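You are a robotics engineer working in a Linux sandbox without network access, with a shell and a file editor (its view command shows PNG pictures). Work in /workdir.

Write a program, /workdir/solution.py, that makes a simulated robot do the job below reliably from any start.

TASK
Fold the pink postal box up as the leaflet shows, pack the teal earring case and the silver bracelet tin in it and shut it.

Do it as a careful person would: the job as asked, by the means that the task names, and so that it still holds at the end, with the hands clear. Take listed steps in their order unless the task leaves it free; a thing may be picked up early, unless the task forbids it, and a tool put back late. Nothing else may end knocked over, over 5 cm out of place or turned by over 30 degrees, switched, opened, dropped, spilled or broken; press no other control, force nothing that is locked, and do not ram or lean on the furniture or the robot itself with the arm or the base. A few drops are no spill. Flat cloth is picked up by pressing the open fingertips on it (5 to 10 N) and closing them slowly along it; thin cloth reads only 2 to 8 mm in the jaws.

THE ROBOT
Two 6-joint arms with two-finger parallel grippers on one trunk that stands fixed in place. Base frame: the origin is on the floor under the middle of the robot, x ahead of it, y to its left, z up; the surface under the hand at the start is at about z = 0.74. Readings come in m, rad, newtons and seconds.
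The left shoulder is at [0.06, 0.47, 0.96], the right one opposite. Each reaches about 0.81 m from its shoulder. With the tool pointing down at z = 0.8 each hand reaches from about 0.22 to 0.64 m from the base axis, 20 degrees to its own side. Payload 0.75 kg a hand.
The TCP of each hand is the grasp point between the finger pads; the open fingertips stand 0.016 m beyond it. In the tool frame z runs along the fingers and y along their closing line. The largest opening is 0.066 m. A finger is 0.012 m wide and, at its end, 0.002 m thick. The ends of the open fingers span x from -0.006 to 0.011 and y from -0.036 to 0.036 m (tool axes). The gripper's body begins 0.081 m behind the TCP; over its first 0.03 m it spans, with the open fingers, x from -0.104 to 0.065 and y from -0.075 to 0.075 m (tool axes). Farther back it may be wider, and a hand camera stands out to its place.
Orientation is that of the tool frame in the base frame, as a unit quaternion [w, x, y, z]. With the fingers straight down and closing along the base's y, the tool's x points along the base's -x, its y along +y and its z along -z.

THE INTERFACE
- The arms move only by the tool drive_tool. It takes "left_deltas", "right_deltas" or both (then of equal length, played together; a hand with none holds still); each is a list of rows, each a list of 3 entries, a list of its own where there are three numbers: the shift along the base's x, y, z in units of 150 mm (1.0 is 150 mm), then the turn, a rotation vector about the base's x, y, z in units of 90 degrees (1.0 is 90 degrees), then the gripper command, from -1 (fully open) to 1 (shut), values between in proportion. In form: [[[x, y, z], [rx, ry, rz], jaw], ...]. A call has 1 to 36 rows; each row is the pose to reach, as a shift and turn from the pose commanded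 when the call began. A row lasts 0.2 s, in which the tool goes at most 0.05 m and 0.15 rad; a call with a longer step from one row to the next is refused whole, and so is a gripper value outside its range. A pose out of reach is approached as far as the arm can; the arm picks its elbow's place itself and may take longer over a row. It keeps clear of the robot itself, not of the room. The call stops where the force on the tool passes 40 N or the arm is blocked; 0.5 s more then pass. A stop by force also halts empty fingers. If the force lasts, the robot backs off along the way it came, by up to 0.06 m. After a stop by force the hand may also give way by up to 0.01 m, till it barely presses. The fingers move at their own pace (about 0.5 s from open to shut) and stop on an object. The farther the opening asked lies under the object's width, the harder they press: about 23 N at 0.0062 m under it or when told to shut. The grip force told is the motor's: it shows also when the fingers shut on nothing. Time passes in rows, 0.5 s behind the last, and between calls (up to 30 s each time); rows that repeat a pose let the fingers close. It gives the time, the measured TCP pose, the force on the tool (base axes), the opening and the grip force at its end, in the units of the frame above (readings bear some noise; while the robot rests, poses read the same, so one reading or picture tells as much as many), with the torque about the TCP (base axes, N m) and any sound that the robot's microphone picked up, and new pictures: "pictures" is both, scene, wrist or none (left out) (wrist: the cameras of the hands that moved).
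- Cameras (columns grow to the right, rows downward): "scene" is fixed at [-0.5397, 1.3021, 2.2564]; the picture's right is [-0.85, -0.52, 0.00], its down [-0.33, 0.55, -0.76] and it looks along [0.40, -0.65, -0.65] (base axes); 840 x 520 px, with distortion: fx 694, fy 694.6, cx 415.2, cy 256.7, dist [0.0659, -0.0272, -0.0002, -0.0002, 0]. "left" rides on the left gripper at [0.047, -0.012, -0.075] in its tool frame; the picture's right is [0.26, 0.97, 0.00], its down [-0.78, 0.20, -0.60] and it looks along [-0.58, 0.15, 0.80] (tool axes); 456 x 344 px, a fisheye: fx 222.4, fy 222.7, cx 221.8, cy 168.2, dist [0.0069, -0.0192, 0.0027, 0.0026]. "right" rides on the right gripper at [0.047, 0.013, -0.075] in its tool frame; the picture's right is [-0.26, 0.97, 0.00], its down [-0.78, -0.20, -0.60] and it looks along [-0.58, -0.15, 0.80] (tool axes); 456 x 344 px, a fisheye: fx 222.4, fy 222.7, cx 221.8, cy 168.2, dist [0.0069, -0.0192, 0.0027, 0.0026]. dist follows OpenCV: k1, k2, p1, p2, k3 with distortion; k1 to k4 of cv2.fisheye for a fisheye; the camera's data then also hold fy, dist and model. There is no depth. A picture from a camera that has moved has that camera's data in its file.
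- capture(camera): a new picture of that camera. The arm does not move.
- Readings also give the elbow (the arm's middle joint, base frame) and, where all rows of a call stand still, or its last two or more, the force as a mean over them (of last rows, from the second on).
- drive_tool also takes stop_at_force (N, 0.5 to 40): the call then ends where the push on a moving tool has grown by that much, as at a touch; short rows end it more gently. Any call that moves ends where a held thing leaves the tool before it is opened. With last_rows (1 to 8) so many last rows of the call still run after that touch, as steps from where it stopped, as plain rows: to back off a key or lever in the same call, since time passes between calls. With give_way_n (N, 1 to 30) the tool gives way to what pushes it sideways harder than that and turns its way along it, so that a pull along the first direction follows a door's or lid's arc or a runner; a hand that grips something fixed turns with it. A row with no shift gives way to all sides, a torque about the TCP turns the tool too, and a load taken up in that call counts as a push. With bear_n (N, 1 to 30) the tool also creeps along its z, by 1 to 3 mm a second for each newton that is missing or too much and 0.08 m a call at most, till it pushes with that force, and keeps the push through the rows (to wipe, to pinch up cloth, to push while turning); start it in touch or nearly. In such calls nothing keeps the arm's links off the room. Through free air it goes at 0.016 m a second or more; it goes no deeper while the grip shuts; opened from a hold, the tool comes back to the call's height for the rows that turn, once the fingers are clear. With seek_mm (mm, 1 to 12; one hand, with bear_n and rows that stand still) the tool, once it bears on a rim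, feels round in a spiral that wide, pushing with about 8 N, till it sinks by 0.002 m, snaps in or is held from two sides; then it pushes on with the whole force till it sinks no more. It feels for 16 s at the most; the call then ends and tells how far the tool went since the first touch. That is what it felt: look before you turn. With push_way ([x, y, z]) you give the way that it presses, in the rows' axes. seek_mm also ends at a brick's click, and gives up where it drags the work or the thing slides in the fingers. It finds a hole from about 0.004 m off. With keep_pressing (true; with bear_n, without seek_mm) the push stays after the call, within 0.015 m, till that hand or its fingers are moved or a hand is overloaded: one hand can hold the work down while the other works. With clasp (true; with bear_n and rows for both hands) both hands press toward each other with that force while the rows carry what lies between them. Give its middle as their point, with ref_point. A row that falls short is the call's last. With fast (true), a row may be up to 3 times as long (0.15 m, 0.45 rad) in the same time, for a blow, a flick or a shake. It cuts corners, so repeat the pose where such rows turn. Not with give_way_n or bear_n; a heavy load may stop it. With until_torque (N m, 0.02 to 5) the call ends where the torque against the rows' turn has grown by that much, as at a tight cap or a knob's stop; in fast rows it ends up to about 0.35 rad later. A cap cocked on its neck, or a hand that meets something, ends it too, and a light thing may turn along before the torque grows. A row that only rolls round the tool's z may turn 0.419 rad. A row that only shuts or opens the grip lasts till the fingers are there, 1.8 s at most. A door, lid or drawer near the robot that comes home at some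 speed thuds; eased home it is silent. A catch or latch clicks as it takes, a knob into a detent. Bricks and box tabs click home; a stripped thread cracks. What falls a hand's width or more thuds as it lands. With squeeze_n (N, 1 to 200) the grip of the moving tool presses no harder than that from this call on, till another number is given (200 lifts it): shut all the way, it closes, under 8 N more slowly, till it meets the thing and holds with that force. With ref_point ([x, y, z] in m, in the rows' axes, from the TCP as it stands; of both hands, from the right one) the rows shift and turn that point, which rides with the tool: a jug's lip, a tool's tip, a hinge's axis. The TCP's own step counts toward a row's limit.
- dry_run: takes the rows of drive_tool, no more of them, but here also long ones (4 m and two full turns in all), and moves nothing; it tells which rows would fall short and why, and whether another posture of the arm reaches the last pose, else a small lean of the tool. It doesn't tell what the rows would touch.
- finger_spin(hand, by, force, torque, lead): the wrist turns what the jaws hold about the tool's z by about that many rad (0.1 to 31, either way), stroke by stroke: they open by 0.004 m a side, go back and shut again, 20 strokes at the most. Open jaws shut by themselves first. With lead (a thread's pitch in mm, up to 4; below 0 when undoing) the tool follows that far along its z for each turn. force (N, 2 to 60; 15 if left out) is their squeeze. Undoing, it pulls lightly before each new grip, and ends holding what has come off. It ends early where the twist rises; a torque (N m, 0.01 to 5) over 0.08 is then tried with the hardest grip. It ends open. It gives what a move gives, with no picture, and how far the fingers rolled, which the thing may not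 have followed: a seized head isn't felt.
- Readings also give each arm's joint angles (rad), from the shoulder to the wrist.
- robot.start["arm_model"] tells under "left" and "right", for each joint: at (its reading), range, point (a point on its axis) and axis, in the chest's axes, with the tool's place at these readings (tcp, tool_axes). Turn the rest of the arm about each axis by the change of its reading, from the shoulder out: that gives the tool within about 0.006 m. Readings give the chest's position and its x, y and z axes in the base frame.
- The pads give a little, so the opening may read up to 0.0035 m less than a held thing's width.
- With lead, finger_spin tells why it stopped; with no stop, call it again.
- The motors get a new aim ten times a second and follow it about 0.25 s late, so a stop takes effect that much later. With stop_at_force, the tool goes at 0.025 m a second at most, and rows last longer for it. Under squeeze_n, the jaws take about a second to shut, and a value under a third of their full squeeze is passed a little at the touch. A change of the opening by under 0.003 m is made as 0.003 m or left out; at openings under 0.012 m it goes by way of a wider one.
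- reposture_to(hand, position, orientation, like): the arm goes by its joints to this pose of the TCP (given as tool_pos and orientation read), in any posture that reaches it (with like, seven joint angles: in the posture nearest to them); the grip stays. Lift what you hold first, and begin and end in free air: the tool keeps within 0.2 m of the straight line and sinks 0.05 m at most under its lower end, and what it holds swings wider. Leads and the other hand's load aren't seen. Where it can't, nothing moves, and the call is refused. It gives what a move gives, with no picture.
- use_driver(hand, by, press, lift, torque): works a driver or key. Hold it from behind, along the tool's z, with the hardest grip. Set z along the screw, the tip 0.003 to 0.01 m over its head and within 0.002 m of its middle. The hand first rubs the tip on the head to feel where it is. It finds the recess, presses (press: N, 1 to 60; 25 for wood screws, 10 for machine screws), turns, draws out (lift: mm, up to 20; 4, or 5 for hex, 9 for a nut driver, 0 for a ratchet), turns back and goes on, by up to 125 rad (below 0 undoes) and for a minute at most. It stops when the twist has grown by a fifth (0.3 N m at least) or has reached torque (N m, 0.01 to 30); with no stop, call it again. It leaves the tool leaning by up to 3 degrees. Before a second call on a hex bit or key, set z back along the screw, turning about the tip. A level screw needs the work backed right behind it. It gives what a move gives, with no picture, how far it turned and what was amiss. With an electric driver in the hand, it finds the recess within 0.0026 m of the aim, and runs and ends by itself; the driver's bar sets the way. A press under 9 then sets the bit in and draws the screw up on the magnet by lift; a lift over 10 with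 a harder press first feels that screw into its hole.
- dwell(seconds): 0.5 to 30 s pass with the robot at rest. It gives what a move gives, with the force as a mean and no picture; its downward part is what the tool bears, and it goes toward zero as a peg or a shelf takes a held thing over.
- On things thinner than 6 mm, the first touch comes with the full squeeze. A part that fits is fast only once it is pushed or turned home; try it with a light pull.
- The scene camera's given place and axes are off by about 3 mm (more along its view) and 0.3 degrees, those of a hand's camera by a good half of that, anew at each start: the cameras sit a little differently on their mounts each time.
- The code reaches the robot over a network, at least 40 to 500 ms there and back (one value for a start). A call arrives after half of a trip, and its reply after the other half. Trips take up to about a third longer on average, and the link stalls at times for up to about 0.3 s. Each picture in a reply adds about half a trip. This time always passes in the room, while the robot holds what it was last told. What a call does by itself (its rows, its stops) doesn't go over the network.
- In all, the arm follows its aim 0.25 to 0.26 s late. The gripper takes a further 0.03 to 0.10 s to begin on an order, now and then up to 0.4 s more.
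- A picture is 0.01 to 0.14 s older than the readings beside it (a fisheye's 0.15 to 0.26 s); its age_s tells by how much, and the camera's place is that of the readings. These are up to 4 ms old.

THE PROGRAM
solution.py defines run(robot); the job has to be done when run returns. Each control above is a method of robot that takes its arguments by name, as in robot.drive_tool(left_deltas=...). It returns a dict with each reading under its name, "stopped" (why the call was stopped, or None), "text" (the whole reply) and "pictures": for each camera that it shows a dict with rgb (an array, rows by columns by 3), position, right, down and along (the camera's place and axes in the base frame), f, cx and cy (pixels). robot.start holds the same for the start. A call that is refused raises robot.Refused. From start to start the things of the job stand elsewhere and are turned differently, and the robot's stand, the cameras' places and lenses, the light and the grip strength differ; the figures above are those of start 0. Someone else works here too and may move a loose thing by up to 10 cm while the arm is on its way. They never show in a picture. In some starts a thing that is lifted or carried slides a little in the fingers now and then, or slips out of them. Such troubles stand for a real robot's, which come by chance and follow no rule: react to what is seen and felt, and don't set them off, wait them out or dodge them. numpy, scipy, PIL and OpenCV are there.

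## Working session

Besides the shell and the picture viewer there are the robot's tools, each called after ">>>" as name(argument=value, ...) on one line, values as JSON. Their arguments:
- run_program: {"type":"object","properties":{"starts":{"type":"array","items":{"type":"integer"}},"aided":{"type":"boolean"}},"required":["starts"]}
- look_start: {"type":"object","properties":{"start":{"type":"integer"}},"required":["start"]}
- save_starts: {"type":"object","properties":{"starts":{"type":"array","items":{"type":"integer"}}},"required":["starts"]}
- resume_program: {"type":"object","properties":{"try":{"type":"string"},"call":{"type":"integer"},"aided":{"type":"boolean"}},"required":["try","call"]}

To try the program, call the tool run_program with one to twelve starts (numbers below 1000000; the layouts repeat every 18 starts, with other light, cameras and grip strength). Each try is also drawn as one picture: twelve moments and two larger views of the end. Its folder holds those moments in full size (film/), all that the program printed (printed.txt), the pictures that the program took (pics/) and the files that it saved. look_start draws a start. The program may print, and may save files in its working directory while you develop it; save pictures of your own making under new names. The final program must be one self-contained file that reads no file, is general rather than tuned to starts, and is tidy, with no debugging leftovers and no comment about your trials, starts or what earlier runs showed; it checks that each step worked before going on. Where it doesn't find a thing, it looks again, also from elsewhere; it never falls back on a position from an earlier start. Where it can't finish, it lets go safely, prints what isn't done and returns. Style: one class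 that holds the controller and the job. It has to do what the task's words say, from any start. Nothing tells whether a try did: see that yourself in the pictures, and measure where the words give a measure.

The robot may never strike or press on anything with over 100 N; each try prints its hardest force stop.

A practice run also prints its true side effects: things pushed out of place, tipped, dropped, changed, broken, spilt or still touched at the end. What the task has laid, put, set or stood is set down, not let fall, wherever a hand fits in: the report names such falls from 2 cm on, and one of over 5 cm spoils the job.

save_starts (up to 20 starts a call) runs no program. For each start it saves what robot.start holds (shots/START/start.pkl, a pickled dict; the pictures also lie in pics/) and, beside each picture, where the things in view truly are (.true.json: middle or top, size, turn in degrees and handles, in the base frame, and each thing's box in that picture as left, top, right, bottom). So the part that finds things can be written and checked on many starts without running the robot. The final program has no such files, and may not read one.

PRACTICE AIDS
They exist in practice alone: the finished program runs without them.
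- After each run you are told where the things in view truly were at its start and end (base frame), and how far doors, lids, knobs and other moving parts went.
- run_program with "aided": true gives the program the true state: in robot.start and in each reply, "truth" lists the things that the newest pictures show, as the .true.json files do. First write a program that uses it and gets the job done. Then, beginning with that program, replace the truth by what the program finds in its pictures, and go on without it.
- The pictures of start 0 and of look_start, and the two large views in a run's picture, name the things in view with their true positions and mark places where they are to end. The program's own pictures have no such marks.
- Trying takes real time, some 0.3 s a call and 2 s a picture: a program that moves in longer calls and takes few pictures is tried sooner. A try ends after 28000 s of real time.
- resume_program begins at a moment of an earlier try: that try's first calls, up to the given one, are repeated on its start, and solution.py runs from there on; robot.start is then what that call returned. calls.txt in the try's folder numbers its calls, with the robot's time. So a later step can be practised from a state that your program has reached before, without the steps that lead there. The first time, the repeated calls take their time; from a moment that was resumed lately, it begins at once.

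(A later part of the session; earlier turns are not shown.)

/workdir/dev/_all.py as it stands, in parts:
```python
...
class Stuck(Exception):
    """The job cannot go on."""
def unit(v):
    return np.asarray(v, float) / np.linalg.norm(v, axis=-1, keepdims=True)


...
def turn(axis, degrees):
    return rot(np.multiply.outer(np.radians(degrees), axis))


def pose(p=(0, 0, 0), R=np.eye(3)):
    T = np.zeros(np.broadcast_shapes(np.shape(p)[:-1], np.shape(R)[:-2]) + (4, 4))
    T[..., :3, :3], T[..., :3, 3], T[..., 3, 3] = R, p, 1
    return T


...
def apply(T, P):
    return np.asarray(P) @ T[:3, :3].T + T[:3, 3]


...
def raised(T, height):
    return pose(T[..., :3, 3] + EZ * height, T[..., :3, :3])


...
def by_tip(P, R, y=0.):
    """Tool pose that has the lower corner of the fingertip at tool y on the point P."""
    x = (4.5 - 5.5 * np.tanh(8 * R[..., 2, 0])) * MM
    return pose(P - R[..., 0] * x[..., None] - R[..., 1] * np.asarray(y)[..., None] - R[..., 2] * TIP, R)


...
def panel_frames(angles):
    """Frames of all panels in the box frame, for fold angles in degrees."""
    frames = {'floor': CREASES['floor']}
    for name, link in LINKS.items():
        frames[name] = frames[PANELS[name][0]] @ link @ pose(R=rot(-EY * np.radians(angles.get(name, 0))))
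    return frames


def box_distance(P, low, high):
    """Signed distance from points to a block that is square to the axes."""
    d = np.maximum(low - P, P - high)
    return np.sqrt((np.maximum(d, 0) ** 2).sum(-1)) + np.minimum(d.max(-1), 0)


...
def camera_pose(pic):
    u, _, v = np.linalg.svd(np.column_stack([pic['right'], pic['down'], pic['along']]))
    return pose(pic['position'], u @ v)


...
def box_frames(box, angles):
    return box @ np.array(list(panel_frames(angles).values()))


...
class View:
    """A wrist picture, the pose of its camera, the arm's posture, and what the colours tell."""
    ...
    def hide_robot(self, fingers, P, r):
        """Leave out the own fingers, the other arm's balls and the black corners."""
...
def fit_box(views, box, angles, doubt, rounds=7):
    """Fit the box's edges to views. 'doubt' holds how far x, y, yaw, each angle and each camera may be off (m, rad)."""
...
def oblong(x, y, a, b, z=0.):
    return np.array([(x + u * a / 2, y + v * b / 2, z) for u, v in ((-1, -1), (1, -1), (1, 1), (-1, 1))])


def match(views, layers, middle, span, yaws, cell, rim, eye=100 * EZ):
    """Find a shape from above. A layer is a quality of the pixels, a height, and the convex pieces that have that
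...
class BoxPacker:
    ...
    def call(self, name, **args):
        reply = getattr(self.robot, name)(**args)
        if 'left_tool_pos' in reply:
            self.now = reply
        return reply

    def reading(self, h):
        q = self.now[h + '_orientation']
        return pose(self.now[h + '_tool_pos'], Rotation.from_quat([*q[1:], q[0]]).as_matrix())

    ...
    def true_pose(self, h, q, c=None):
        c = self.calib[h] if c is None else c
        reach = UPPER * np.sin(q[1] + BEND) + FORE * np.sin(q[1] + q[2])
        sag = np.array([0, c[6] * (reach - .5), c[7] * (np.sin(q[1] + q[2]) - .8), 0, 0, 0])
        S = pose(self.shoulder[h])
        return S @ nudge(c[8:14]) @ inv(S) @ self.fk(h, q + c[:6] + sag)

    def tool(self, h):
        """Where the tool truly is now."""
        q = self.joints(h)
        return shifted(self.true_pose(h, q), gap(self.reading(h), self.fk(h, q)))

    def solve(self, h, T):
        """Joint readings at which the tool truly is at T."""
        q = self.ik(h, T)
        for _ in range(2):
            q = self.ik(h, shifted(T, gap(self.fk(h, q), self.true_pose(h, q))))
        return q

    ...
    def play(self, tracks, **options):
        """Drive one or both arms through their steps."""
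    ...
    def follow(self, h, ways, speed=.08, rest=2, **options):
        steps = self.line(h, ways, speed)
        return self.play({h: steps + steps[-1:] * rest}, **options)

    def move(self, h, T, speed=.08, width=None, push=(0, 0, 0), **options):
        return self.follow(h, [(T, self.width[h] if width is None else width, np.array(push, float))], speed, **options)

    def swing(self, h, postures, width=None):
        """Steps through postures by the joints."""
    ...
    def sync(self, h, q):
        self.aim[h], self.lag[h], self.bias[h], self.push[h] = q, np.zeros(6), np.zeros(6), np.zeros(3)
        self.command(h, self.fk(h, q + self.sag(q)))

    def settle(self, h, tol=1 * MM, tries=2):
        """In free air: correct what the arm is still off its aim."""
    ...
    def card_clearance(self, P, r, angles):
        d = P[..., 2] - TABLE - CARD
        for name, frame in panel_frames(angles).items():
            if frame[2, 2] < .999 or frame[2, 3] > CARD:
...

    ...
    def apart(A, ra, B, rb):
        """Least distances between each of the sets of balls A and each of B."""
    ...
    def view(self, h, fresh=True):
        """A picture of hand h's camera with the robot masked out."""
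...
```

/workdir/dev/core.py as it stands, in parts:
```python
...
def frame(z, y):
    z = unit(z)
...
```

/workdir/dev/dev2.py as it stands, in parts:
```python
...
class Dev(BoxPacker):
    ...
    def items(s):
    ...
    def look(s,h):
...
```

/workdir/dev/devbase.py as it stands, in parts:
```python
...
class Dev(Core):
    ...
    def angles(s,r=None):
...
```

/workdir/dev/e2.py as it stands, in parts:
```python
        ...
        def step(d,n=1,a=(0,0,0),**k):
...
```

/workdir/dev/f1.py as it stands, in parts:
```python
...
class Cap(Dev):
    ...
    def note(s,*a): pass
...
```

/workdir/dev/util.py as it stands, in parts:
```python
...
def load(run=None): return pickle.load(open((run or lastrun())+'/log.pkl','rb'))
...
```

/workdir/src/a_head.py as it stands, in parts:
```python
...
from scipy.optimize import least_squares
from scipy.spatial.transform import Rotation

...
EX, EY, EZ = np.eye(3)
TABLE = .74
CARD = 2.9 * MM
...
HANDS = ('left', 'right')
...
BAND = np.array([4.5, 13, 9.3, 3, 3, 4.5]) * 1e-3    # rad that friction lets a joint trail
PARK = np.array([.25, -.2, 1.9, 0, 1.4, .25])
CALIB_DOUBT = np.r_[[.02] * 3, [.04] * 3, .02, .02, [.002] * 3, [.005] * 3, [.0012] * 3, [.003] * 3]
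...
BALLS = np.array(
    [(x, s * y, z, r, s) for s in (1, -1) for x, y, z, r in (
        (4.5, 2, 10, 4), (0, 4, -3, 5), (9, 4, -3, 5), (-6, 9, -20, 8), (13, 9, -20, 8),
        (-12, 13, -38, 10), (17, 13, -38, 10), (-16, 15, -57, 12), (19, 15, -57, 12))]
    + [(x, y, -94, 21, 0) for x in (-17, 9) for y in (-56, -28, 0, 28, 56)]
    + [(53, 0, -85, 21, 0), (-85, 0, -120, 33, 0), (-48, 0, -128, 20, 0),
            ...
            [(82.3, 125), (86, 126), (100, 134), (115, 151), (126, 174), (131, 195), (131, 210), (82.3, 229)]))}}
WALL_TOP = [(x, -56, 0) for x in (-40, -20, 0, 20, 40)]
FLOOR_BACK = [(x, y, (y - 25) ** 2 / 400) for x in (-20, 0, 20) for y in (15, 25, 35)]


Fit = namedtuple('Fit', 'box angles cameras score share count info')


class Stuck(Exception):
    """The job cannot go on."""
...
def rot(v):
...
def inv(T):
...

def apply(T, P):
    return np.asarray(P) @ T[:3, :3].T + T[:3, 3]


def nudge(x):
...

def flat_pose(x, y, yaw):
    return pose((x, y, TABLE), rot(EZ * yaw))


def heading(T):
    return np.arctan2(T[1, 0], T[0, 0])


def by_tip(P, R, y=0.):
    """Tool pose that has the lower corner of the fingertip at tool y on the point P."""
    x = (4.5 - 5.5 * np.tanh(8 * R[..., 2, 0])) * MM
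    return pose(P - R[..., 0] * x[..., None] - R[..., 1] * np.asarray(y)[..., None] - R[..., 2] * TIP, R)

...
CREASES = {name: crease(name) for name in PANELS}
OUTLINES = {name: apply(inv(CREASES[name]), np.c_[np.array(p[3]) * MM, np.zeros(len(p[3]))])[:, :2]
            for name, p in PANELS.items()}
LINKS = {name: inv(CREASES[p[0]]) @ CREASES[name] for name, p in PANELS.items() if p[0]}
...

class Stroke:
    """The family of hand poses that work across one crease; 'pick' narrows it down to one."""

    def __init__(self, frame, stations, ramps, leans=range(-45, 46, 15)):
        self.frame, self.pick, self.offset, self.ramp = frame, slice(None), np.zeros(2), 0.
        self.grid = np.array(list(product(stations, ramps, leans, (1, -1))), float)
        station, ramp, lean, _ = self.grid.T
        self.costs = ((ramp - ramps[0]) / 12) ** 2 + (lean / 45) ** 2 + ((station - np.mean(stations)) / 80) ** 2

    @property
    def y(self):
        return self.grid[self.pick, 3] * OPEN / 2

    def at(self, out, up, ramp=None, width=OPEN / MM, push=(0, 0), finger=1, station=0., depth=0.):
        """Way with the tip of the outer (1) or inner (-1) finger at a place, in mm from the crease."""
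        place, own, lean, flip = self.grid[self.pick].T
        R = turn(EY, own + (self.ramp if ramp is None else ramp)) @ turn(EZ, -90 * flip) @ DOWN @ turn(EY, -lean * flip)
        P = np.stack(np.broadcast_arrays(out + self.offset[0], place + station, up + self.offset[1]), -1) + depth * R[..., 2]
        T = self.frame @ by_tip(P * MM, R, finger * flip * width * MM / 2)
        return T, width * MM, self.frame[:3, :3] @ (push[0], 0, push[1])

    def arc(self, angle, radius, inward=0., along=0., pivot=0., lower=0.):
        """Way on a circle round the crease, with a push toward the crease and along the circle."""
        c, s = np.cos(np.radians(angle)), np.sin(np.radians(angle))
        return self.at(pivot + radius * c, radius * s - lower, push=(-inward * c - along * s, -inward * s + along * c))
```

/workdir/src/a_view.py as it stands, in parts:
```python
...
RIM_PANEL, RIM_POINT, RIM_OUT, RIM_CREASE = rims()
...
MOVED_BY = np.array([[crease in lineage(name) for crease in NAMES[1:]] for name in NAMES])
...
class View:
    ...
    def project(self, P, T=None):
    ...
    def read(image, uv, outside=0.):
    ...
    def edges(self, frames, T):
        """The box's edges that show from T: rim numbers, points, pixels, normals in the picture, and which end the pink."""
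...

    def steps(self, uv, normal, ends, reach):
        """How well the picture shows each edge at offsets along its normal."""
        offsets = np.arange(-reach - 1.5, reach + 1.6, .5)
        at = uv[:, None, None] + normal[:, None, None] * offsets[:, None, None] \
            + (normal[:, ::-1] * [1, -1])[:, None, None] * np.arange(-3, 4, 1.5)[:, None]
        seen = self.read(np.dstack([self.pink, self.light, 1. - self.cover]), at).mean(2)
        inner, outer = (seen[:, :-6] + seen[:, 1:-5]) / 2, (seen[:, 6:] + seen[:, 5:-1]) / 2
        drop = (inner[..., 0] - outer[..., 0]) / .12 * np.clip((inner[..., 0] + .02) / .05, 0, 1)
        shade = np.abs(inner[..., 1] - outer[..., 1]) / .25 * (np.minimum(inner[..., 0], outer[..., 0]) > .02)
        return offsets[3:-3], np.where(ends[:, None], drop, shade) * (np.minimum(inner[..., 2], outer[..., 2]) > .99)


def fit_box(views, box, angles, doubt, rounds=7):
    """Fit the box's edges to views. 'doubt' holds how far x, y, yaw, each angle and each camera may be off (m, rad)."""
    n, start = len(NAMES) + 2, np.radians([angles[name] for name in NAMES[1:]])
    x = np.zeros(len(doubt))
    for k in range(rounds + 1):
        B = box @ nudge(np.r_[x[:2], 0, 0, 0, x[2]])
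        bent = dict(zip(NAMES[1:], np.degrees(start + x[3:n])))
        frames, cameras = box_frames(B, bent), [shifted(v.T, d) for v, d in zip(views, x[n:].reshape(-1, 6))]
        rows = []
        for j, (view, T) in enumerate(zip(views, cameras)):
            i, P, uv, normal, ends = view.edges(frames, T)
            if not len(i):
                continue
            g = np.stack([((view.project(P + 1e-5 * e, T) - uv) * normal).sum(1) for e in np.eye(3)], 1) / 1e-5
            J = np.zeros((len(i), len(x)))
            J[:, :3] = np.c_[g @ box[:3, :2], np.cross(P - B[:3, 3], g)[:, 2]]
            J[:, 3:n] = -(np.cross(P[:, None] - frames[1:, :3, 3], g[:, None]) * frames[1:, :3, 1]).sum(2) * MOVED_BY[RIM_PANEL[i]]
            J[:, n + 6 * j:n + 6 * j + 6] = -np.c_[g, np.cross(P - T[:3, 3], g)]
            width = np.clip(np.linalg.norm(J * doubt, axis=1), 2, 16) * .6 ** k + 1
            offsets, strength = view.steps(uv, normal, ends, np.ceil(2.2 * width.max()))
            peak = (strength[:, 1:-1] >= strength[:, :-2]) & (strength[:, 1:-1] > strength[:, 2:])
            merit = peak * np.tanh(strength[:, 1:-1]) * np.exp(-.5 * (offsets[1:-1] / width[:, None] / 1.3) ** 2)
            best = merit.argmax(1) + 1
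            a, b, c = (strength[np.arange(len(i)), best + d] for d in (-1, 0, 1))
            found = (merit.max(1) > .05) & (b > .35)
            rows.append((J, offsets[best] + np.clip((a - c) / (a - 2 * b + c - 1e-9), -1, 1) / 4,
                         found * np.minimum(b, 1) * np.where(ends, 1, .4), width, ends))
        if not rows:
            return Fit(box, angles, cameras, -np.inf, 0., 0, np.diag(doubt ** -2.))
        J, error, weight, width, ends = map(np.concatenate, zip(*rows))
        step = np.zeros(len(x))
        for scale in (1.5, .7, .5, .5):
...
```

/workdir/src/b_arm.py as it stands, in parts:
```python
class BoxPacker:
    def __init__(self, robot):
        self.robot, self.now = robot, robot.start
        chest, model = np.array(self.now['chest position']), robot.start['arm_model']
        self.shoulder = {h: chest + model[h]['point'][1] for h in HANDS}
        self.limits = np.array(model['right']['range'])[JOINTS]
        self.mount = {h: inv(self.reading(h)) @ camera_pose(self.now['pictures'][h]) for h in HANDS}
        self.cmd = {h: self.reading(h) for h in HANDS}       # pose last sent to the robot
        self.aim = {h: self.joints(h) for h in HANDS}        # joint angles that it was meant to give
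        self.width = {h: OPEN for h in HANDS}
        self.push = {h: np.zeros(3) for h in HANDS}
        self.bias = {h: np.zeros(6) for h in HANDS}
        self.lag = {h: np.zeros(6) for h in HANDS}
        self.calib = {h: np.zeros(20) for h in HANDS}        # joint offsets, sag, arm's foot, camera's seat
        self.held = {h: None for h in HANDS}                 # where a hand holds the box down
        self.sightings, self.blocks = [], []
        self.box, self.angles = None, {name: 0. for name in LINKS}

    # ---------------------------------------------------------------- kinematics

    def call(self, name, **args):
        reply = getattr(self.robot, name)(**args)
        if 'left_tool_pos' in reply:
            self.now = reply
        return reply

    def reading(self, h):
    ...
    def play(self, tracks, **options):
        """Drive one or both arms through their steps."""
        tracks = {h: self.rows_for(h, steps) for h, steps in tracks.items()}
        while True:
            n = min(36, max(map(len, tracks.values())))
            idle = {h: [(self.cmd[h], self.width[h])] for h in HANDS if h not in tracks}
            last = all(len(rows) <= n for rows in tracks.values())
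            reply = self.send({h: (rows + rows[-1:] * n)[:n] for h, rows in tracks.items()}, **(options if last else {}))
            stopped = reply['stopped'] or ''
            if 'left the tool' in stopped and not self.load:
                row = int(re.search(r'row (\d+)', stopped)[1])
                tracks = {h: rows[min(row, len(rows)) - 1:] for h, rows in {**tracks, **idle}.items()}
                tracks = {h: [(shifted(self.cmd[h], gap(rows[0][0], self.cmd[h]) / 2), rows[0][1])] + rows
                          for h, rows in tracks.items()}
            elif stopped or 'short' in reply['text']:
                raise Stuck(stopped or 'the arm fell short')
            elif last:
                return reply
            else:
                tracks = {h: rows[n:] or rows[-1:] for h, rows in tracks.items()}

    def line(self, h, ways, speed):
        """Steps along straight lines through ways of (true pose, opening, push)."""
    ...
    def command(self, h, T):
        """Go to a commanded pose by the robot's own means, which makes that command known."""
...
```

View /workdir/pics/viz.png

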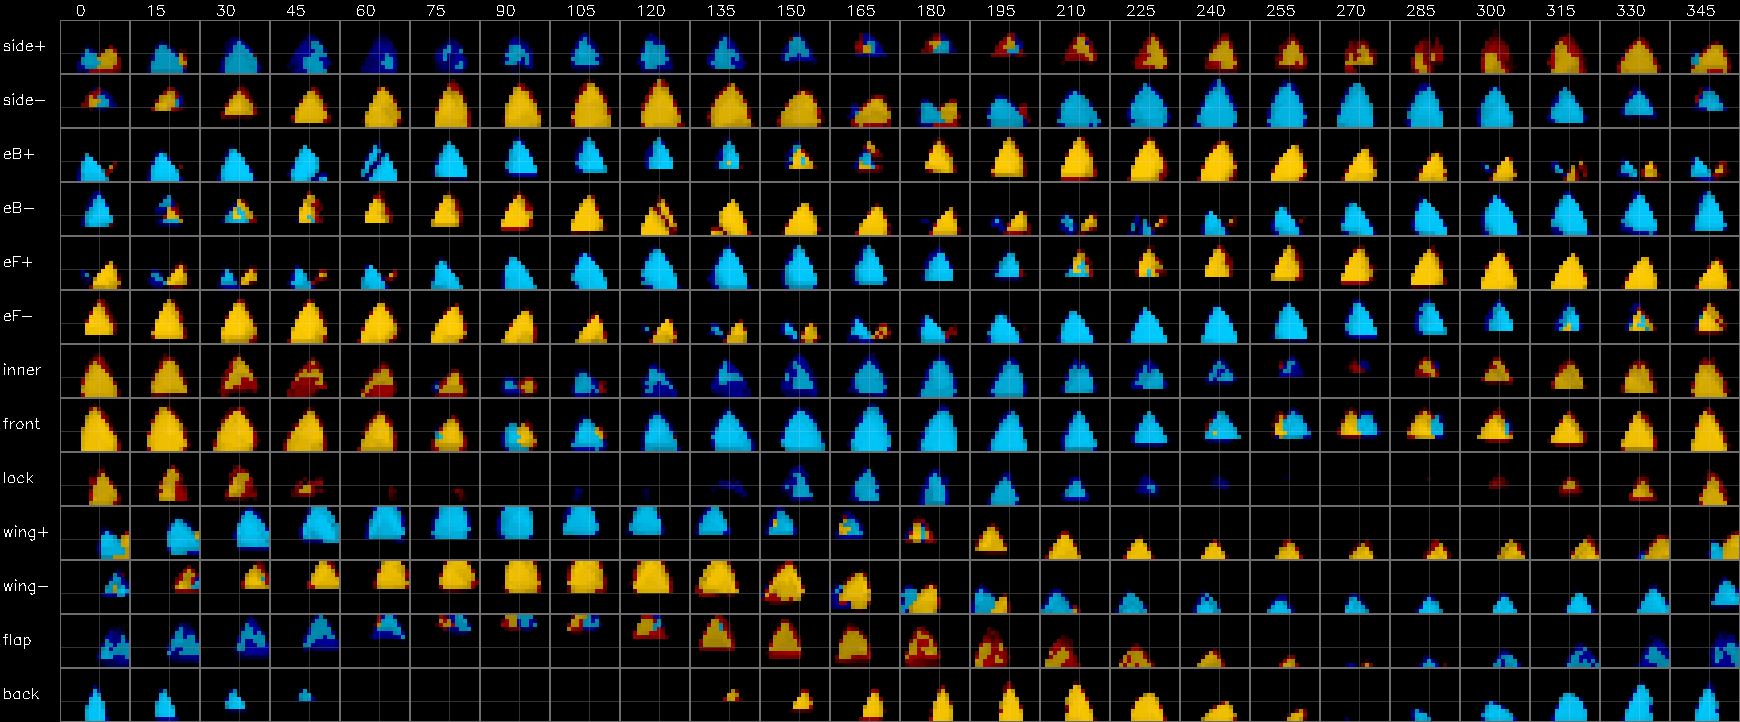

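Create /workdir/src/c_plan.py:
```python

    # ---------------------------------------------------------------- planning

    def balls(self, h, T, width):
        """Middles and radii of the balls that stand for hand and forearm at an array of poses."""
        hand, q = hand_balls(T, width), self.ik(h, T)
        yaw, a = SIDE[h] * q[..., 0], q[..., 1] + BEND
        elbow = self.shoulder[h] + UPPER * np.stack([np.cos(yaw) * np.sin(a), np.sin(yaw) * np.sin(a), np.cos(a)], -1)
        wrist = hand[..., -1:, :]
        forearm = wrist + np.array([[.18], [.36], [.55]]) * (elbow[..., None, :] - wrist)
        return np.concatenate([hand, forearm], -2), np.r_[BALLS[:, 3], .04, .04, .04]

    def room_clearance(self, P, r):
        """Least distance of the balls from the robot's platform and the things that stand about."""
        d = box_distance(P, np.array([-1, -.62, .785]), np.array([.18, .62, .835])) - .012
        for T, low, high in self.blocks.values():
            d = np.minimum(d, box_distance(apply(inv(T), P), low, high))
        return (d - r).min(-1)

    def off_desk(self, P):
        """How far points lie outside the part of the desk that things were seen to stand on."""
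        return np.maximum(0, (P[..., :2] @ self.desk[:, :2].T + self.desk[:, 2]).max(-1))

    def posture_cost(self, q):
        """Zero for easy postures; grows toward full stretch, a straight wrist and the joints' ends."""
        room = np.minimum(q - self.limits[:, 0], self.limits[:, 1] - q).min(-1)
        return (np.maximum(0, .95 - q[..., 2]) / .3) ** 4 + (np.maximum(0, .7 - q[..., 4]) / .2) ** 4 \
            + (np.maximum(0, .35 - room) / .15) ** 4

    def task(self, paths, costs, widths, states, touching):
        """Of N paths of K poses (box frame), those that keep clear of the card in its K states.
        Balls nearer to the tip than 'touching' may meet it."""
        far, picks = BALLS[:, 2] < TIP - touching, np.arange(len(paths))
        P, card = hand_balls(paths, widths)[..., far, :], np.ones(len(paths))
        for k, state in enumerate(states):
            card = np.minimum(card, card_clearance(P[picks, k % len(widths)], BALLS[far, 3], {**self.angles, **state}))
            total = costs[picks] + (np.maximum(0, .006 - card) / .005) ** 2
            picks, card, total = (a[total < total.min() + 6] for a in (picks, card, total))
        return Task(paths[picks], total, widths, picks)

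    def holds(self, spots, states=({},)):
        """Ways to press the shut fingers on flat card at spots (x, y in mm, cost)."""
        grid = np.array(list(product(range(len(spots)), (10, 22, 34, 44, 54), range(0, 360, 20), range(0, 360, 45))))
        spot = np.array(spots, float)[grid[:, 0]]
        R = turn(EZ, grid[:, 2]) @ turn(-EY, grid[:, 1]) @ DOWN @ turn(EZ, grid[:, 3])
        T = by_tip(np.c_[spot[:, :2] * MM, np.full(len(spot), CARD)], R)
        return self.task(T[:, None], spot[:, 2] + (grid[:, 1] / 55) ** 2, np.zeros(1), states, .012)

    def stretch(self, h, box, task):
        q = self.ik(h, box @ task.paths)
        return task.costs + self.posture_cost(q).max(1) + 100 * (np.abs(np.diff(q, axis=1)) > 2).any((1, 2))

    def ranked(self, h, box, task):
        """The task's paths that suit hand h, best first, and their costs."""
        cost = self.stretch(h, box, task)
        i = np.argsort(cost)[:900]
        room = self.room_clearance(*self.balls(h, box @ task.paths[i], task.widths)).min(1)
        cost = cost[i] + (np.maximum(0, .02 - room) / .01) ** 2
        return i[np.argsort(cost)], np.sort(cost)

    def crowding(self, h, T, widths, g, U, width):
        """Cost of hand h's N paths against hand g's M poses."""
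        (A, ra), (B, rb) = self.balls(h, T, widths), self.balls(g, U, width)
        return (np.maximum(0, .035 - apart(A.reshape(len(A), -1, 3), np.tile(ra, A.shape[1]), B, rb)) / .01) ** 2

    def choose(self, box, task, partner=None, coupling=None):
        """The best hand and path for a task, with the other hand's path for its part in it."""
        plans = []
        for h in HANDS:
            top, cost = (a[:40] for a in self.ranked(h, box, task))
            if partner is None or cost[0] > 20:
                plans.append(Plan(cost[0], h, top[0], 0))
                continue
            fair, other = (np.r_[a[:40], a[40:700:6]] for a in self.ranked(OTHER[h], box, partner))
            total = cost[:, None] + other + (0 if coupling is None else coupling[top][:, fair]) \
                + self.crowding(h, box @ task.paths[top], task.widths, OTHER[h], box @ partner.paths[fair, -1], partner.widths[-1])
            i, j = np.unravel_index(np.argmin(total), total.shape)
            plans.append(Plan(total[i, j], h, top[i], fair[j]))
        return min(plans)

    def places(self, task, partner):
        """Where the box can be slid to, as steps (x, y, yaw), and what it costs to do the task there."""
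        turns = np.radians(np.arange(-72, 73, 12)) if self.handles() else [0.]
        steps = np.array(list(product(np.arange(-.18, .19, .02), np.arange(-.3, .31, .03), turns)))
        rim = np.concatenate([apply(f, o) for f, o in zip(panel_frames(self.angles).values(), FINE_OUTLINES)])[::2]
        borne = np.array([[0, 0, 0], [0, .06, 0]] + [apply(t.paths[0, 0], EZ * TIP) for t in (task, partner) if t])
        cost = 1 + np.hypot(*steps[:, :2].T) / .2 + np.abs(steps[:, 2]) / 1.2
        cost += (self.off_desk(apply(slid(self.box, steps), borne)) / np.where(borne[:, 2] < .01, .012, 1)).max(1) ** 2
        steps, cost = steps[cost < 6], cost[cost < 6]
        least = min(.015, self.room_clearance(apply(self.box, rim), 0) - .002)
        for share in (1, .7, .4, .15):
            clear = self.room_clearance(apply(slid(self.box, steps * share), rim), 0) > (.015 if share == 1 else least)
            steps, cost = steps[clear], cost[clear]
        return steps, cost

    def better_place(self, limit, task, partner, coupling):
        """A place for the box at which the task costs less than the limit, the way there counted."""
        steps, way = self.places(task, partner)
        boxes, best = slid(self.box, steps), None
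        few = [Task(t.paths[i], t.costs[i], t.widths, i) for t in (task, partner) if t
               for i in [np.arange(len(t.costs))[::len(t.costs) // (250 // len(t.widths)) + 1]]]
        guess = np.array([min(sum(self.stretch(g, box, t).min() for g, t in zip((h, OTHER[h]), few)) for h in HANDS) for box in boxes])
        excess = np.zeros(len(steps))
        for _ in range(min(20, len(steps))):
            i = np.argmin(guess + way + excess)
            if guess[i] + way[i] + excess[i] > limit + .5:
                break
            cost = self.choose(boxes[i], task, partner, coupling).cost
            if cost + way[i] < limit and self.choose(self.box, self.carrying(boxes[i])[0]).cost < 6:
                limit, best = cost + way[i], boxes[i]
            excess = np.maximum(excess, min(cost - guess[i], 6) * np.exp(-(((steps - steps[i]) / [.05, .07, .3]) ** 2).sum(1)))
            excess[i] = np.inf
        return best

    def arrange(self, task, partner=None, coupling=None):
        """Plan a task; first slide the box to where the hands get at it well."""
        plan = self.choose(self.box, task, partner, coupling)
        for _ in range(4):
            place = self.better_place(min(plan.cost, 14), task, partner, coupling) if plan.cost > 3 else None
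            if place is None:
                break
            self.slide(place)
            plan = self.choose(self.box, task, partner, coupling)
        self.note('plan', plan)
        if plan.cost > 12:
            raise Stuck('no way for the hands to get at the box')
        return plan

    def route(self, h, goal, width=None):
        """Steps through free air to a posture, round the box and the other arm."""
        here, widest, g = self.aim[h], max(self.width[h], width or 0), OTHER[h]
        B, rb = self.balls(g, self.true_pose(g, self.aim[g])[None], self.width[g])

        def drawn(q, up, back):
            A = self.fk(h, q)
            return self.ik(h, pose(A[:3, 3] + EZ * up + back * unit((self.shoulder[h] - A[:3, 3]) * [1, 1, 0]), A[:3, :3]))

        best = (np.inf,)
        for extra, via in enumerate([[]] + [[drawn(here, *d), drawn(goal, *d)] for d in ((.05, .03), (.1, .12), (.16, .05))]
                                    + [[drawn(here, .1, .03), PARK, drawn(goal, .1, .03)]]):
            steps = self.swing(h, via + [goal], width)
            qs = np.array([step[0] for step in steps])
            P, r = self.balls(h, np.array([self.true_pose(h, q) for q in qs]), widest)
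            d = np.array([self.room_clearance(P, r), card_clearance(apply(inv(self.box), P), r, self.angles) - .03 * bool(self.load),
                          apart(P, r, B, rb)[:, 0] - .01])
            lack = np.minimum(np.minimum(d[:, 0], d[:, -1]), .025) - d.min(1)
            cost = .2 * extra + (max(0, lack.max()) / .008) ** 2 + 10 * (qs[:, 4].min() < .35)
            if cost < best[0]:
                best = cost, steps
            if best[0] < .2 * extra + .2:
                break
        self.note('route', best[0])
        return best[1]

    def travel(self, h, T, width=None, **options):
        self.let_go(h)
        g = OTHER[h]
        if not self.held[g] and self.crowding(h, T[None, None], self.width[h], g, self.tool(g)[None], self.width[g])[0, 0] > .3:
            self.park(g)
        return self.play({h: self.route(h, self.solve(h, T), width)}, **options)

    def park(self, h):
        self.let_go(h)
        if np.abs(self.aim[h] - PARK).max() > .1:
            self.play({h: self.route(h, PARK)})

    def let_go(self, h):
        if self.held[h]:
            self.held[h] = False
            T = self.true_pose(h, self.aim[h])
            self.follow(h, [(raised(T, up), 0., np.zeros(3)) for up in (.002, .012, .08)], rest=0)

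    def hold(self, h, U, force):
        """Press the box on the table with the shut fingers, at a pose in the box frame."""
        self.travel(h, raised(self.box @ U, .08), 0., pictures='wrist')
        self.look(h)
        T = self.box @ U
        self.move(h, raised(T, .008))
        self.settle(h, 2 * MM)
        self.follow(h, [(T, 0., np.zeros(3))] * 2 + [(T, 0., -force * EZ)], .03, 3)
        self.held[h] = True
```

```text
Existing file was successfully overwritten at /workdir/src/c_plan.py
```

```bash
cd /workdir; python3 - <<'E'
p='/workdir/src/a_head.py'; s=open(p).read()
s=s.replace("""def apply(T, P):
    return np.asarray(P) @ T[:3, :3].T + T[:3, 3]
""","""def apply(T, P):
    return np.asarray(P) @ np.swapaxes(T[..., :3, :3], -1, -2) + (T[:3, 3] if T.ndim == 2 else T[..., None, :3, 3])
""")
s=s.replace("""def flat_pose(x, y, yaw):
    return pose((x, y, TABLE), rot(EZ * yaw))


def heading(T):
    return np.arctan2(T[1, 0], T[0, 0])
""","""def heading(T):
    return np.arctan2(T[1, 0], T[0, 0])


def slid(T, steps=np.zeros(3)):
    \"\"\"The pose laid flat on the table and moved by steps of x, y and yaw.\"\"\"
    return pose(steps * [1, 1, 0] + [*T[:2, 3], TABLE], rot((steps[..., 2:] + heading(T)) * EZ))
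""")
s=s.replace("""

class Stroke:""","""

def hand_balls(T, width):
    return apply(T, BALLS[:, :3] + np.multiply.outer(np.asarray(width) / 2, BALLS[:, 4:] * EY))


def card_clearance(P, r, angles):
    \"\"\"Least distance of balls (box frame) from the table and the panels that stand up.\"\"\"
    d = P[..., 2] - CARD
    for name, frame in panel_frames(angles).items():
        if frame[2, 2] < .999 or frame[2, 3] > CARD:
            low, high = np.r_[OUTLINES[name].min(0), -CARD / 2], np.r_[OUTLINES[name].max(0), CARD / 2]
            d = np.minimum(d, box_distance(apply(inv(frame), P), low, high))
    return (d - r).min(-1)


def apart(A, ra, B, rb):
    \"\"\"Least distances between each of the sets of balls A and each of B.\"\"\"
    flat, ra, out = np.float32(B).reshape(-1, 3), np.float32(ra)[:, None], []
    for a in np.float32(A):
        d2 = (a * a).sum(1)[:, None] + (flat * flat).sum(1) - 2 * a @ flat.T
        out.append(((np.sqrt(np.maximum(d2, 0)) - ra).min(0).reshape(len(B), -1) - rb).min(1))
    return np.array(out)


class Stroke:""")
s=s.replace("Fit = namedtuple('Fit', 'box angles cameras score share count info')\n","""Fit = namedtuple('Fit', 'box angles cameras score share count info')
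Task = namedtuple('Task', 'paths costs widths picks')
Plan = namedtuple('Plan', 'cost hand path other')
""")
s=s.replace("PARK = np.array([.25, -.2, 1.9, 0, 1.4, .25])","PARK = np.array([.2, -.37, 1.88, 0, 1.63, .2])")
s=s.replace("WALL_TOP = [(x, -56, 0) for x in (-40, -20, 0, 20, 40)]\n","")
s=s.replace("from scipy.spatial.transform","from scipy.spatial import ConvexHull\nfrom scipy.spatial.transform")
open(p,'w').write(s)

p='/workdir/src/a_view.py'; s=open(p).read()
s=s.replace('''    def steps(self, uv''','''    def slopes(self, frames, T):
        """The edges that show, and how far they shift with the box's x, y, yaw, its angles and the camera's pose."""
        i, P, uv, normal, ends = self.edges(frames, T)
        g = np.stack([((self.project(P + 1e-5 * e, T) - uv) * normal).sum(1) for e in np.eye(3)], 1) / 1e-5
        middle = apply(frames[0], inv(CREASES['floor'])[:3, 3])
        bends = -(np.cross(P[:, None] - frames[1:, :3, 3], g[:, None]) * frames[1:, :3, 1]).sum(2) * MOVED_BY[RIM_PANEL[i]]
        return uv, normal, ends, np.c_[g[:, :2], np.cross(P - middle, g)[:, 2], bends], -np.c_[g, np.cross(P - T[:3, 3], g)]

    def steps(self, uv''')
a=s.index("            i, P, uv, normal, ends = view.edges"); b=s.index("            width = np.clip(")
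s=s[:a]+'''            uv, normal, ends, by_box, by_camera = view.slopes(frames, T)
            if not len(uv):
                continue
            J = np.zeros((len(uv), len(x)))
            J[:, :n], J[:, n + 6 * j:n + 6 * j + 6] = by_box, by_camera
'''+s[b:]
s=s.replace("strength[np.arange(len(i)), best + d]","strength[np.arange(len(uv)), best + d]")
s=s.replace("B = box @ nudge(np.r_[x[:2], 0, 0, 0, x[2]])","B = slid(box, x[:3])")
open(p,'w').write(s)

p='/workdir/src/b_arm.py'; s=open(p).read()
a=s.index("        self.held = "); b=s.index("    # ---------------------------------------------------------------- kinematics")
s=s[:a]+'''        self.held = {h: False for h in HANDS}                # whether a hand holds the box down
        self.load, self.clicks = None, 0
        self.sightings, self.lens, self.blocks, self.desk, self.pad, self.items = [], {}, {}, None, None, {}
        self.box, self.angles = None, {name: 0. for name in LINKS}
        self.loose = {}                                      # creases worked since they were seen: least and most angle
        self.peaks = {}                                      # how far creases were bent over

'''+s[b:]
s=s.replace("""            self.now = reply
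""","""            self.now = reply
        self.clicks += sum(line.count('click') for line in reply['text'].splitlines() if 'heard' in line)
""")
a=s.index("                row = int(re.search"); b=s.index("            elif stopped or 'short'")
s=s[:a]+'''                row = int(re.search(r'row (\\d+)', stopped)[1])
                for h in HANDS:
                    self.command(h, tracks[h][min(row, len(tracks[h])) - 1][0] if h in tracks else before[h])
                tracks = {h: rows[row:] or rows[-1:] for h, rows in tracks.items()}
'''+s[b:]
s=s.replace("            idle = {h: [(self.cmd[h], self.width[h])] for h in HANDS if h not in tracks}\n            last = all(","            before, last = dict(self.cmd), all(")
open(p,'w').write(s)

p='/workdir/src/c_plan.py'; s=open(p).read()
s=s.replace("self.choose(self.box, self.carrying(boxes[i])[0]).cost < 6:\n                limit, best = cost + way[i], boxes[i]","self.choose(self.box, self.carrying(steps[i])).cost < 6:\n                limit, best = cost + way[i], steps[i]")
s=s.replace('''"""A place for the box at which the task costs less than the limit, the way there counted."""''','''"""A step of the box after which the task costs less than the limit, the step counted."""''')
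s=s.replace("            place = self.better_place(","            step = self.better_place(").replace("if place is None:","if step is None:").replace("self.slide(place)","self.slide(step)")
s=s.replace("if self.handles() else [0.]","if any(self.angles.values()) else [0.]")
open(p,'w').write(s)
E
grep -n "heard" -r runs/042*/printed.txt runs/039*/printed.txt | head -3; grep -rn "left the tool" runs/*/printed.txt | head -3; python3 - <<'E'
import sys; sys.path.insert(0,'/workdir/dev')
import util,glob
log,_=util.load(glob.glob('/workdir/runs/051_*')[0])
for e in log[1:]:
    if e[0]=='capture': print(list(e[2].keys())); print(e[2]['text'][:300]); break
E
```

```text
runs/039_start3/printed.txt:4:   >> 262 heard: click, click
runs/038_start3/printed.txt:12:   >> 249 stopped in row 2 (left hand): the held thing left the tool; the commanded pose is now the measured one
runs/038_start3/printed.txt:13:STOP stopped in row 2 (left hand): the held thing left the tool; the commanded pose is now the measured one []
['stopped', 'text', 'taken', 'truth', 'pictures']
taken
```

Create /workdir/src/e_look.py:
```python

    # ---------------------------------------------------------------- seeing

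    def camera(self, h, q, c=None):
        c = self.calib[h] if c is None else c
        return self.true_pose(h, q, c) @ self.mount[h] @ nudge(c[14:])

    def view(self, h):
        """What hand h's camera shows now, with the robot masked out."""
        pic = (self.now.get('pictures') or {}).get(h) or self.call('capture', camera=h)['pictures'][h]
        q, g = self.ik(h, camera_pose(pic) @ inv(self.mount[h])), OTHER[h]
        view = View(pic, self.camera(h, q), h, q)
        fingers = [apply(self.true_pose(h, q), (FINGER + EY * self.now[h + '_grip_width'] / 2) * [1, k, 1]) for k in (1, -1)]
        view.hide_robot(fingers, *self.balls(g, self.tool(g), self.now[g + '_grip_width']))
        return view

    def match_box(self, views, middle, span, yaws, cell):
        pieces = [apply(f, o) for f, o in zip(panel_frames(self.angles).values(), FINE_OUTLINES)]
        return match(views, [(lambda view: view.card, TABLE, pieces)], middle, span, yaws, cell, .03,
                     views[0].T[:3, 3] - [*middle, TABLE])

    def match_near(self, view, span, turns):
        return self.match_box([view], self.box[:2, 3], span, heading(self.box) + np.radians(np.linspace(-turns, turns, 17)), .004)[0]

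    @staticmethod
    def match_leaflet(views):
        """The leaflet is known by its rows of pink drawings and its foot, whose middle is its place."""
        rows = ((.045, (-.1, .1), .07), (.135, (-.15, -.05, .05, .15), .055), (.215, (-.15, -.05, .05, .15), .055))
        layers = [(lambda view: view.card, TABLE + v * np.cos(LEAFLET_LEAN),
                   [oblong(u, v * np.sin(LEAFLET_LEAN), size, .035) for u in us]) for v, us, size in rows]
        layers.append((lambda view: -2 * view.wood, TABLE, [oblong(0, .03, LEAFLET[0], .06)]))
        return match(views, layers, (.55, 0), (.4, .65), np.radians(np.arange(-180, 0, 3)), .007, .025)

    @staticmethod
    def match_pad(views):
        layers = [(quality, TABLE + PAD[2], [oblong(0, 0, *PAD[:2])])
                  for quality in (lambda view: np.where(view.dark, 1, -view.wood), lambda view: view.teal)]
        return match(views, layers, (.55, 0), (.33, .65), np.radians(np.arange(0, 180, 4)), .005, .025)

    def survey(self):
        """Find the blank, the leaflet and the pad, and learn the arms' errors from views of the blank."""
        for h in HANDS:
            T = self.reading(h)
            self.sync(h, self.ik(h, raised(T, max(0, 1.08 - T[2, 3]))))
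        views = []
        for gazes in (((.3, .22, 20, 28), (.28, .19, 0, 0), (.3, .42, -25, 20), (.3, .42, 0, 0)),
                      ((.36, .45, 40, 10), (.4, .3, -50, 0), (.22, .25, -10, -8), (.3, .42, -10, 35))):
            for x, y, yaw, tilt in gazes:
                aims = {h: pose((x, -SIDE[h] * y, 1.1), turn(EZ, -SIDE[h] * yaw) @ turn(-EY, tilt) @ DOWN) for h in HANDS}
                self.play({h: self.swing(h, [self.ik(h, T)], OPEN) for h, T in aims.items()}, pictures='wrist')
                views += [self.view(h) for h in HANDS]
            self.box, contrast = self.match_box(views, (.45, 0), (.3, .55), np.radians(np.arange(0, 360, 5)), .008)
            if contrast > .5 and self.match_pad(views)[1] > .25 and self.match_leaflet(views)[1] > .25:
                break
        if contrast < .3:
            raise Stuck('the blank is not to be seen')
        self.calibrate([sighting for view in views for sighting in self.sight(view, .006)])
        self.mark_out(views, .035)
        self.study()
        self.mark_out(views, .008)

    def mark_out(self, views, margin):
        """Note what the hands and the box must keep off, and what is known to be desk."""
        for view in views:
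            view.T = self.camera(view.hand, view.q)
        (self.pad, _), (leaflet, contrast) = self.match_pad(views), self.match_leaflet(views)
        self.note('marks', self.pad, _, leaflet, contrast)
        self.blocks['pad'] = self.pad, -np.r_[PAD[:2], 0] / 2 - margin / 2, np.r_[PAD[:2], .054] / 2 + margin / 2
        corners = [apply(self.box, oblong(0, 0, .19, .14)), apply(self.box, [.17 * EY]), apply(self.pad, oblong(0, 0, *PAD[:2]))]
        if contrast > .2:
            half = LEAFLET[0] / 2
            self.blocks['leaflet'] = leaflet @ pose(R=rot(-EX * LEAFLET_LEAN)), \
                np.array([-half, 0, 0]) - margin, np.array([half, .17, LEAFLET[1]]) + margin
            corners.append(apply(leaflet, oblong(0, .05, 2 * half, .1)))
        self.desk = ConvexHull(np.concatenate(corners)[:, :2]).equations

    def viewpoints(self, target, distances):
        """Hand poses (box frame) whose camera has the target in the clear part of its picture."""
        tilt, azimuth, roll, distance = np.array(list(product((5, 20, 35, 50), range(0, 360, 30), range(0, 360, 30), distances))).T
        R = turn(EZ, azimuth) @ turn(EY, tilt) @ DOWN @ turn(EZ, roll)
        T = pose(target - R @ unit([-.35, 0, 1]) * distance[:, None], R)
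        return self.task(np.stack([T, raised(T, -.03)], 1), np.zeros(len(T)), np.full(2, OPEN), [{}, {}], 0)

    def study(self):
        """Calibrate on close views of the flat blank from postures that differ much; it must lie still meanwhile."""
        for _ in range(3):
            sightings, spots = [], self.viewpoints(np.array([0, .03, 0]), (.13, .16, .2))
            for h in HANDS:
                self.park(OTHER[h])
                i, cost = self.ranked(h, self.box, spots)
                poses = self.box @ spots.paths[i[cost < cost[0] + 1], 0]
                q, chosen = self.ik(h, poses) * [2, 2, 2, 1, 1, .5], [0]
                for _ in range(6):
                    chosen.append(np.linalg.norm(q[:, None] - q[chosen], axis=2).min(1).argmax())
                for k in sorted(chosen, key=lambda k: q[k, 5]):
                    self.travel(h, poses[k], OPEN, pictures='wrist')
                    sightings += self.sight(self.view(h), .004)
            if sightings:
                view, seen, _ = max(sightings[:4], key=lambda sighting: np.linalg.det(sighting[2]))
                self.travel(view.hand, self.true_pose(view.hand, view.q), OPEN, pictures='wrist')
                again = self.sight(self.view(view.hand), .004)
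                shift = [gap(v.T @ inv(s), view.T @ inv(seen))[:2] for v, s, _ in again]
                self.note('still', shift, [s[0].hand[0] for s in sightings])
                if again and np.linalg.norm(shift) < .005:
                    return self.calibrate(sightings)
            for h in HANDS:
                self.park(h)
            self.box = self.match_box([self.view(h) for h in HANDS], self.box[:2, 3], .15,
                                      heading(self.box) + np.radians(np.arange(-45, 46, 3)), .006)[0]
        raise Stuck('the blank cannot be measured')

    def sight(self, view, off):
        """Where the flat blank shows a view's camera to have stood (box frame), and the weight of that."""
        doubt = np.r_[[1e-5] * (len(NAMES) + 2), [off] * 3, [6 * off] * 3]
        fit = max((fit_box([view], box, self.angles, doubt) for box in (self.box, self.match_near(view, .05, 9))),
                  key=lambda fit: fit.score)
        self.note('sight', view, fit)
        if fit.share < .6 or fit.count < 40:
            return []
        seen = inv(fit.box) @ fit.cameras[0]
        floor = np.array([.0007] * 3 + [.002] * 3) * max(1, seen[2, 3] / .25) ** 2
        spread = np.linalg.inv(fit.info[-6:, -6:] - .99 * np.diag(doubt[-6:] ** -2)) + np.diag(floor ** 2)
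        return [(view, seen, np.linalg.inv(np.linalg.cholesky(spread)))]

    def calibrate(self, sightings):
        """Fit the errors of both arms, and the blank's place, to the sightings of this and of earlier places."""
        self.sightings.append((self.box, sightings))
        scale = np.r_[CALIB_DOUBT, CALIB_DOUBT, [.05, .05, .2] * len(self.sightings)]

        def unpack(x):
            steps = (x * scale)[40:].reshape(-1, 3)
            return dict(zip(HANDS, (x * scale)[:40].reshape(2, 20))), [slid(box, s) for (box, _), s in zip(self.sightings, steps)]

        def errors(x):
            calib, boxes = unpack(x)
            return np.concatenate([x] + [weight @ gap(self.camera(view.hand, view.q, calib[view.hand]), box @ seen)
                                         for box, (_, group) in zip(boxes, self.sightings) for view, seen, weight in group])

        fit = least_squares(errors, np.zeros(len(scale)), loss='soft_l1', f_scale=2, max_nfev=12)
        self.calib, boxes = unpack(fit.x)
        self.box = boxes[-1]
        self.note('calib', fit.fun[len(scale):])

    def doubt(self, slack, views=0):
        """How far the box's place, its angles and the cameras may be off."""
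        angles = [12 if name in self.loose else 2 if self.angles[name] else .01 for name in NAMES[1:]]
        return np.r_[slack, slack, 6 * slack, np.radians(angles), ([.0015] * 3 + [.007] * 3) * views]

    def estimate(self, views, box, slack):
        """The box's pose and angles that fit the views best; loose creases are tried over their whole range."""
        doubt = self.doubt(slack, len(views))
        best = fit_box(views, box, self.angles, doubt)
        for name, (low, high) in self.loose.items():
            for guess in np.linspace(low, high, int((high - low) / 20) + 2):
                if abs(guess - best.angles[name]) > 12:
                    best = max(best, fit_box(views, best.box, {**best.angles, name: guess}, doubt), key=lambda fit: fit.score)
        return best

    def look(self, h, slack=.004):
        """Take the box's pose as hand h sees it; that cancels what is left of the arm's error."""
        view = self.view(h)
        fit = self.estimate([view], self.box, slack)
        self.note('look', [view], fit)
        if fit.share < .45 and fit.count > 10 * fit.share:
            raise Stuck('the box is not where it was')
        self.box = view.T @ inv(fit.cameras[0]) @ fit.box
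        self.angles.update({name: fit.angles[name] for name in self.loose})

    def overlook(self, distances):
        """Views of both hands from where the box's place and its loose creases show best."""
        frames, known = box_frames(self.box, self.angles), np.diag(self.doubt(.002) ** -2.)
        middles = {name: apply(f, o.mean(0)) for name, f, o in zip(NAMES, frames, FINE_OUTLINES)}
        spots = self.viewpoints(apply(inv(self.box), np.mean([middles[name] for name in ['floor', *self.loose]], 0)), distances)
        for h in HANDS:
            self.let_go(h)
        first = min(HANDS, key=lambda h: self.tool(h)[2, 3])
        for h in (first, OTHER[first]):
            i, cost = (a[:500:8] for a in self.ranked(h, self.box, spots))
            poses, infos = self.box @ spots.paths[i, 0], []
            if h != first:
                cost = cost + 4 * self.crowding(h, poses[:, None], OPEN, first, self.tool(first)[None], OPEN)[:, 0]
            for T in poses:
                _, _, ends, J, _ = self.lens[h].slopes(frames, T @ self.mount[h])
                infos.append(known + (J.T * np.where(ends, .1, .03)) @ J)
            k = np.argmax(np.linalg.slogdet(infos)[1] - 3 * cost - .4 * np.abs(self.ik(h, poses) - self.aim[h]).max(1))
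            self.travel(h, poses[k], OPEN)
            known = infos[k]
        return [self.view(h) for h in HANDS]

    def inspect(self, slack=.008):
        """Measure the box's place and angles afresh; look again from farther off where it does not show as thought."""
        for distances in ((.16, .21), (.26, .31), (.2, .36)):
            views = self.overlook(distances)
            fit = self.estimate(views, self.box, slack)
            if fit.share < .7:
                fit = max([fit] + [self.estimate(views, self.match_near(view, .13, 40), .01) for view in views],
                          key=lambda fit: fit.score)
            self.note('inspect', views, fit)
            if fit.share > .4:
                self.box, self.angles = fit.box, {name: a if abs(a) > .3 else 0. for name, a in fit.angles.items()}
            if fit.share > .6:
                self.loose = {}
                return
        raise Stuck('the box cannot be made out')
```

```text
Existing file was successfully overwritten at /workdir/src/e_look.py
```

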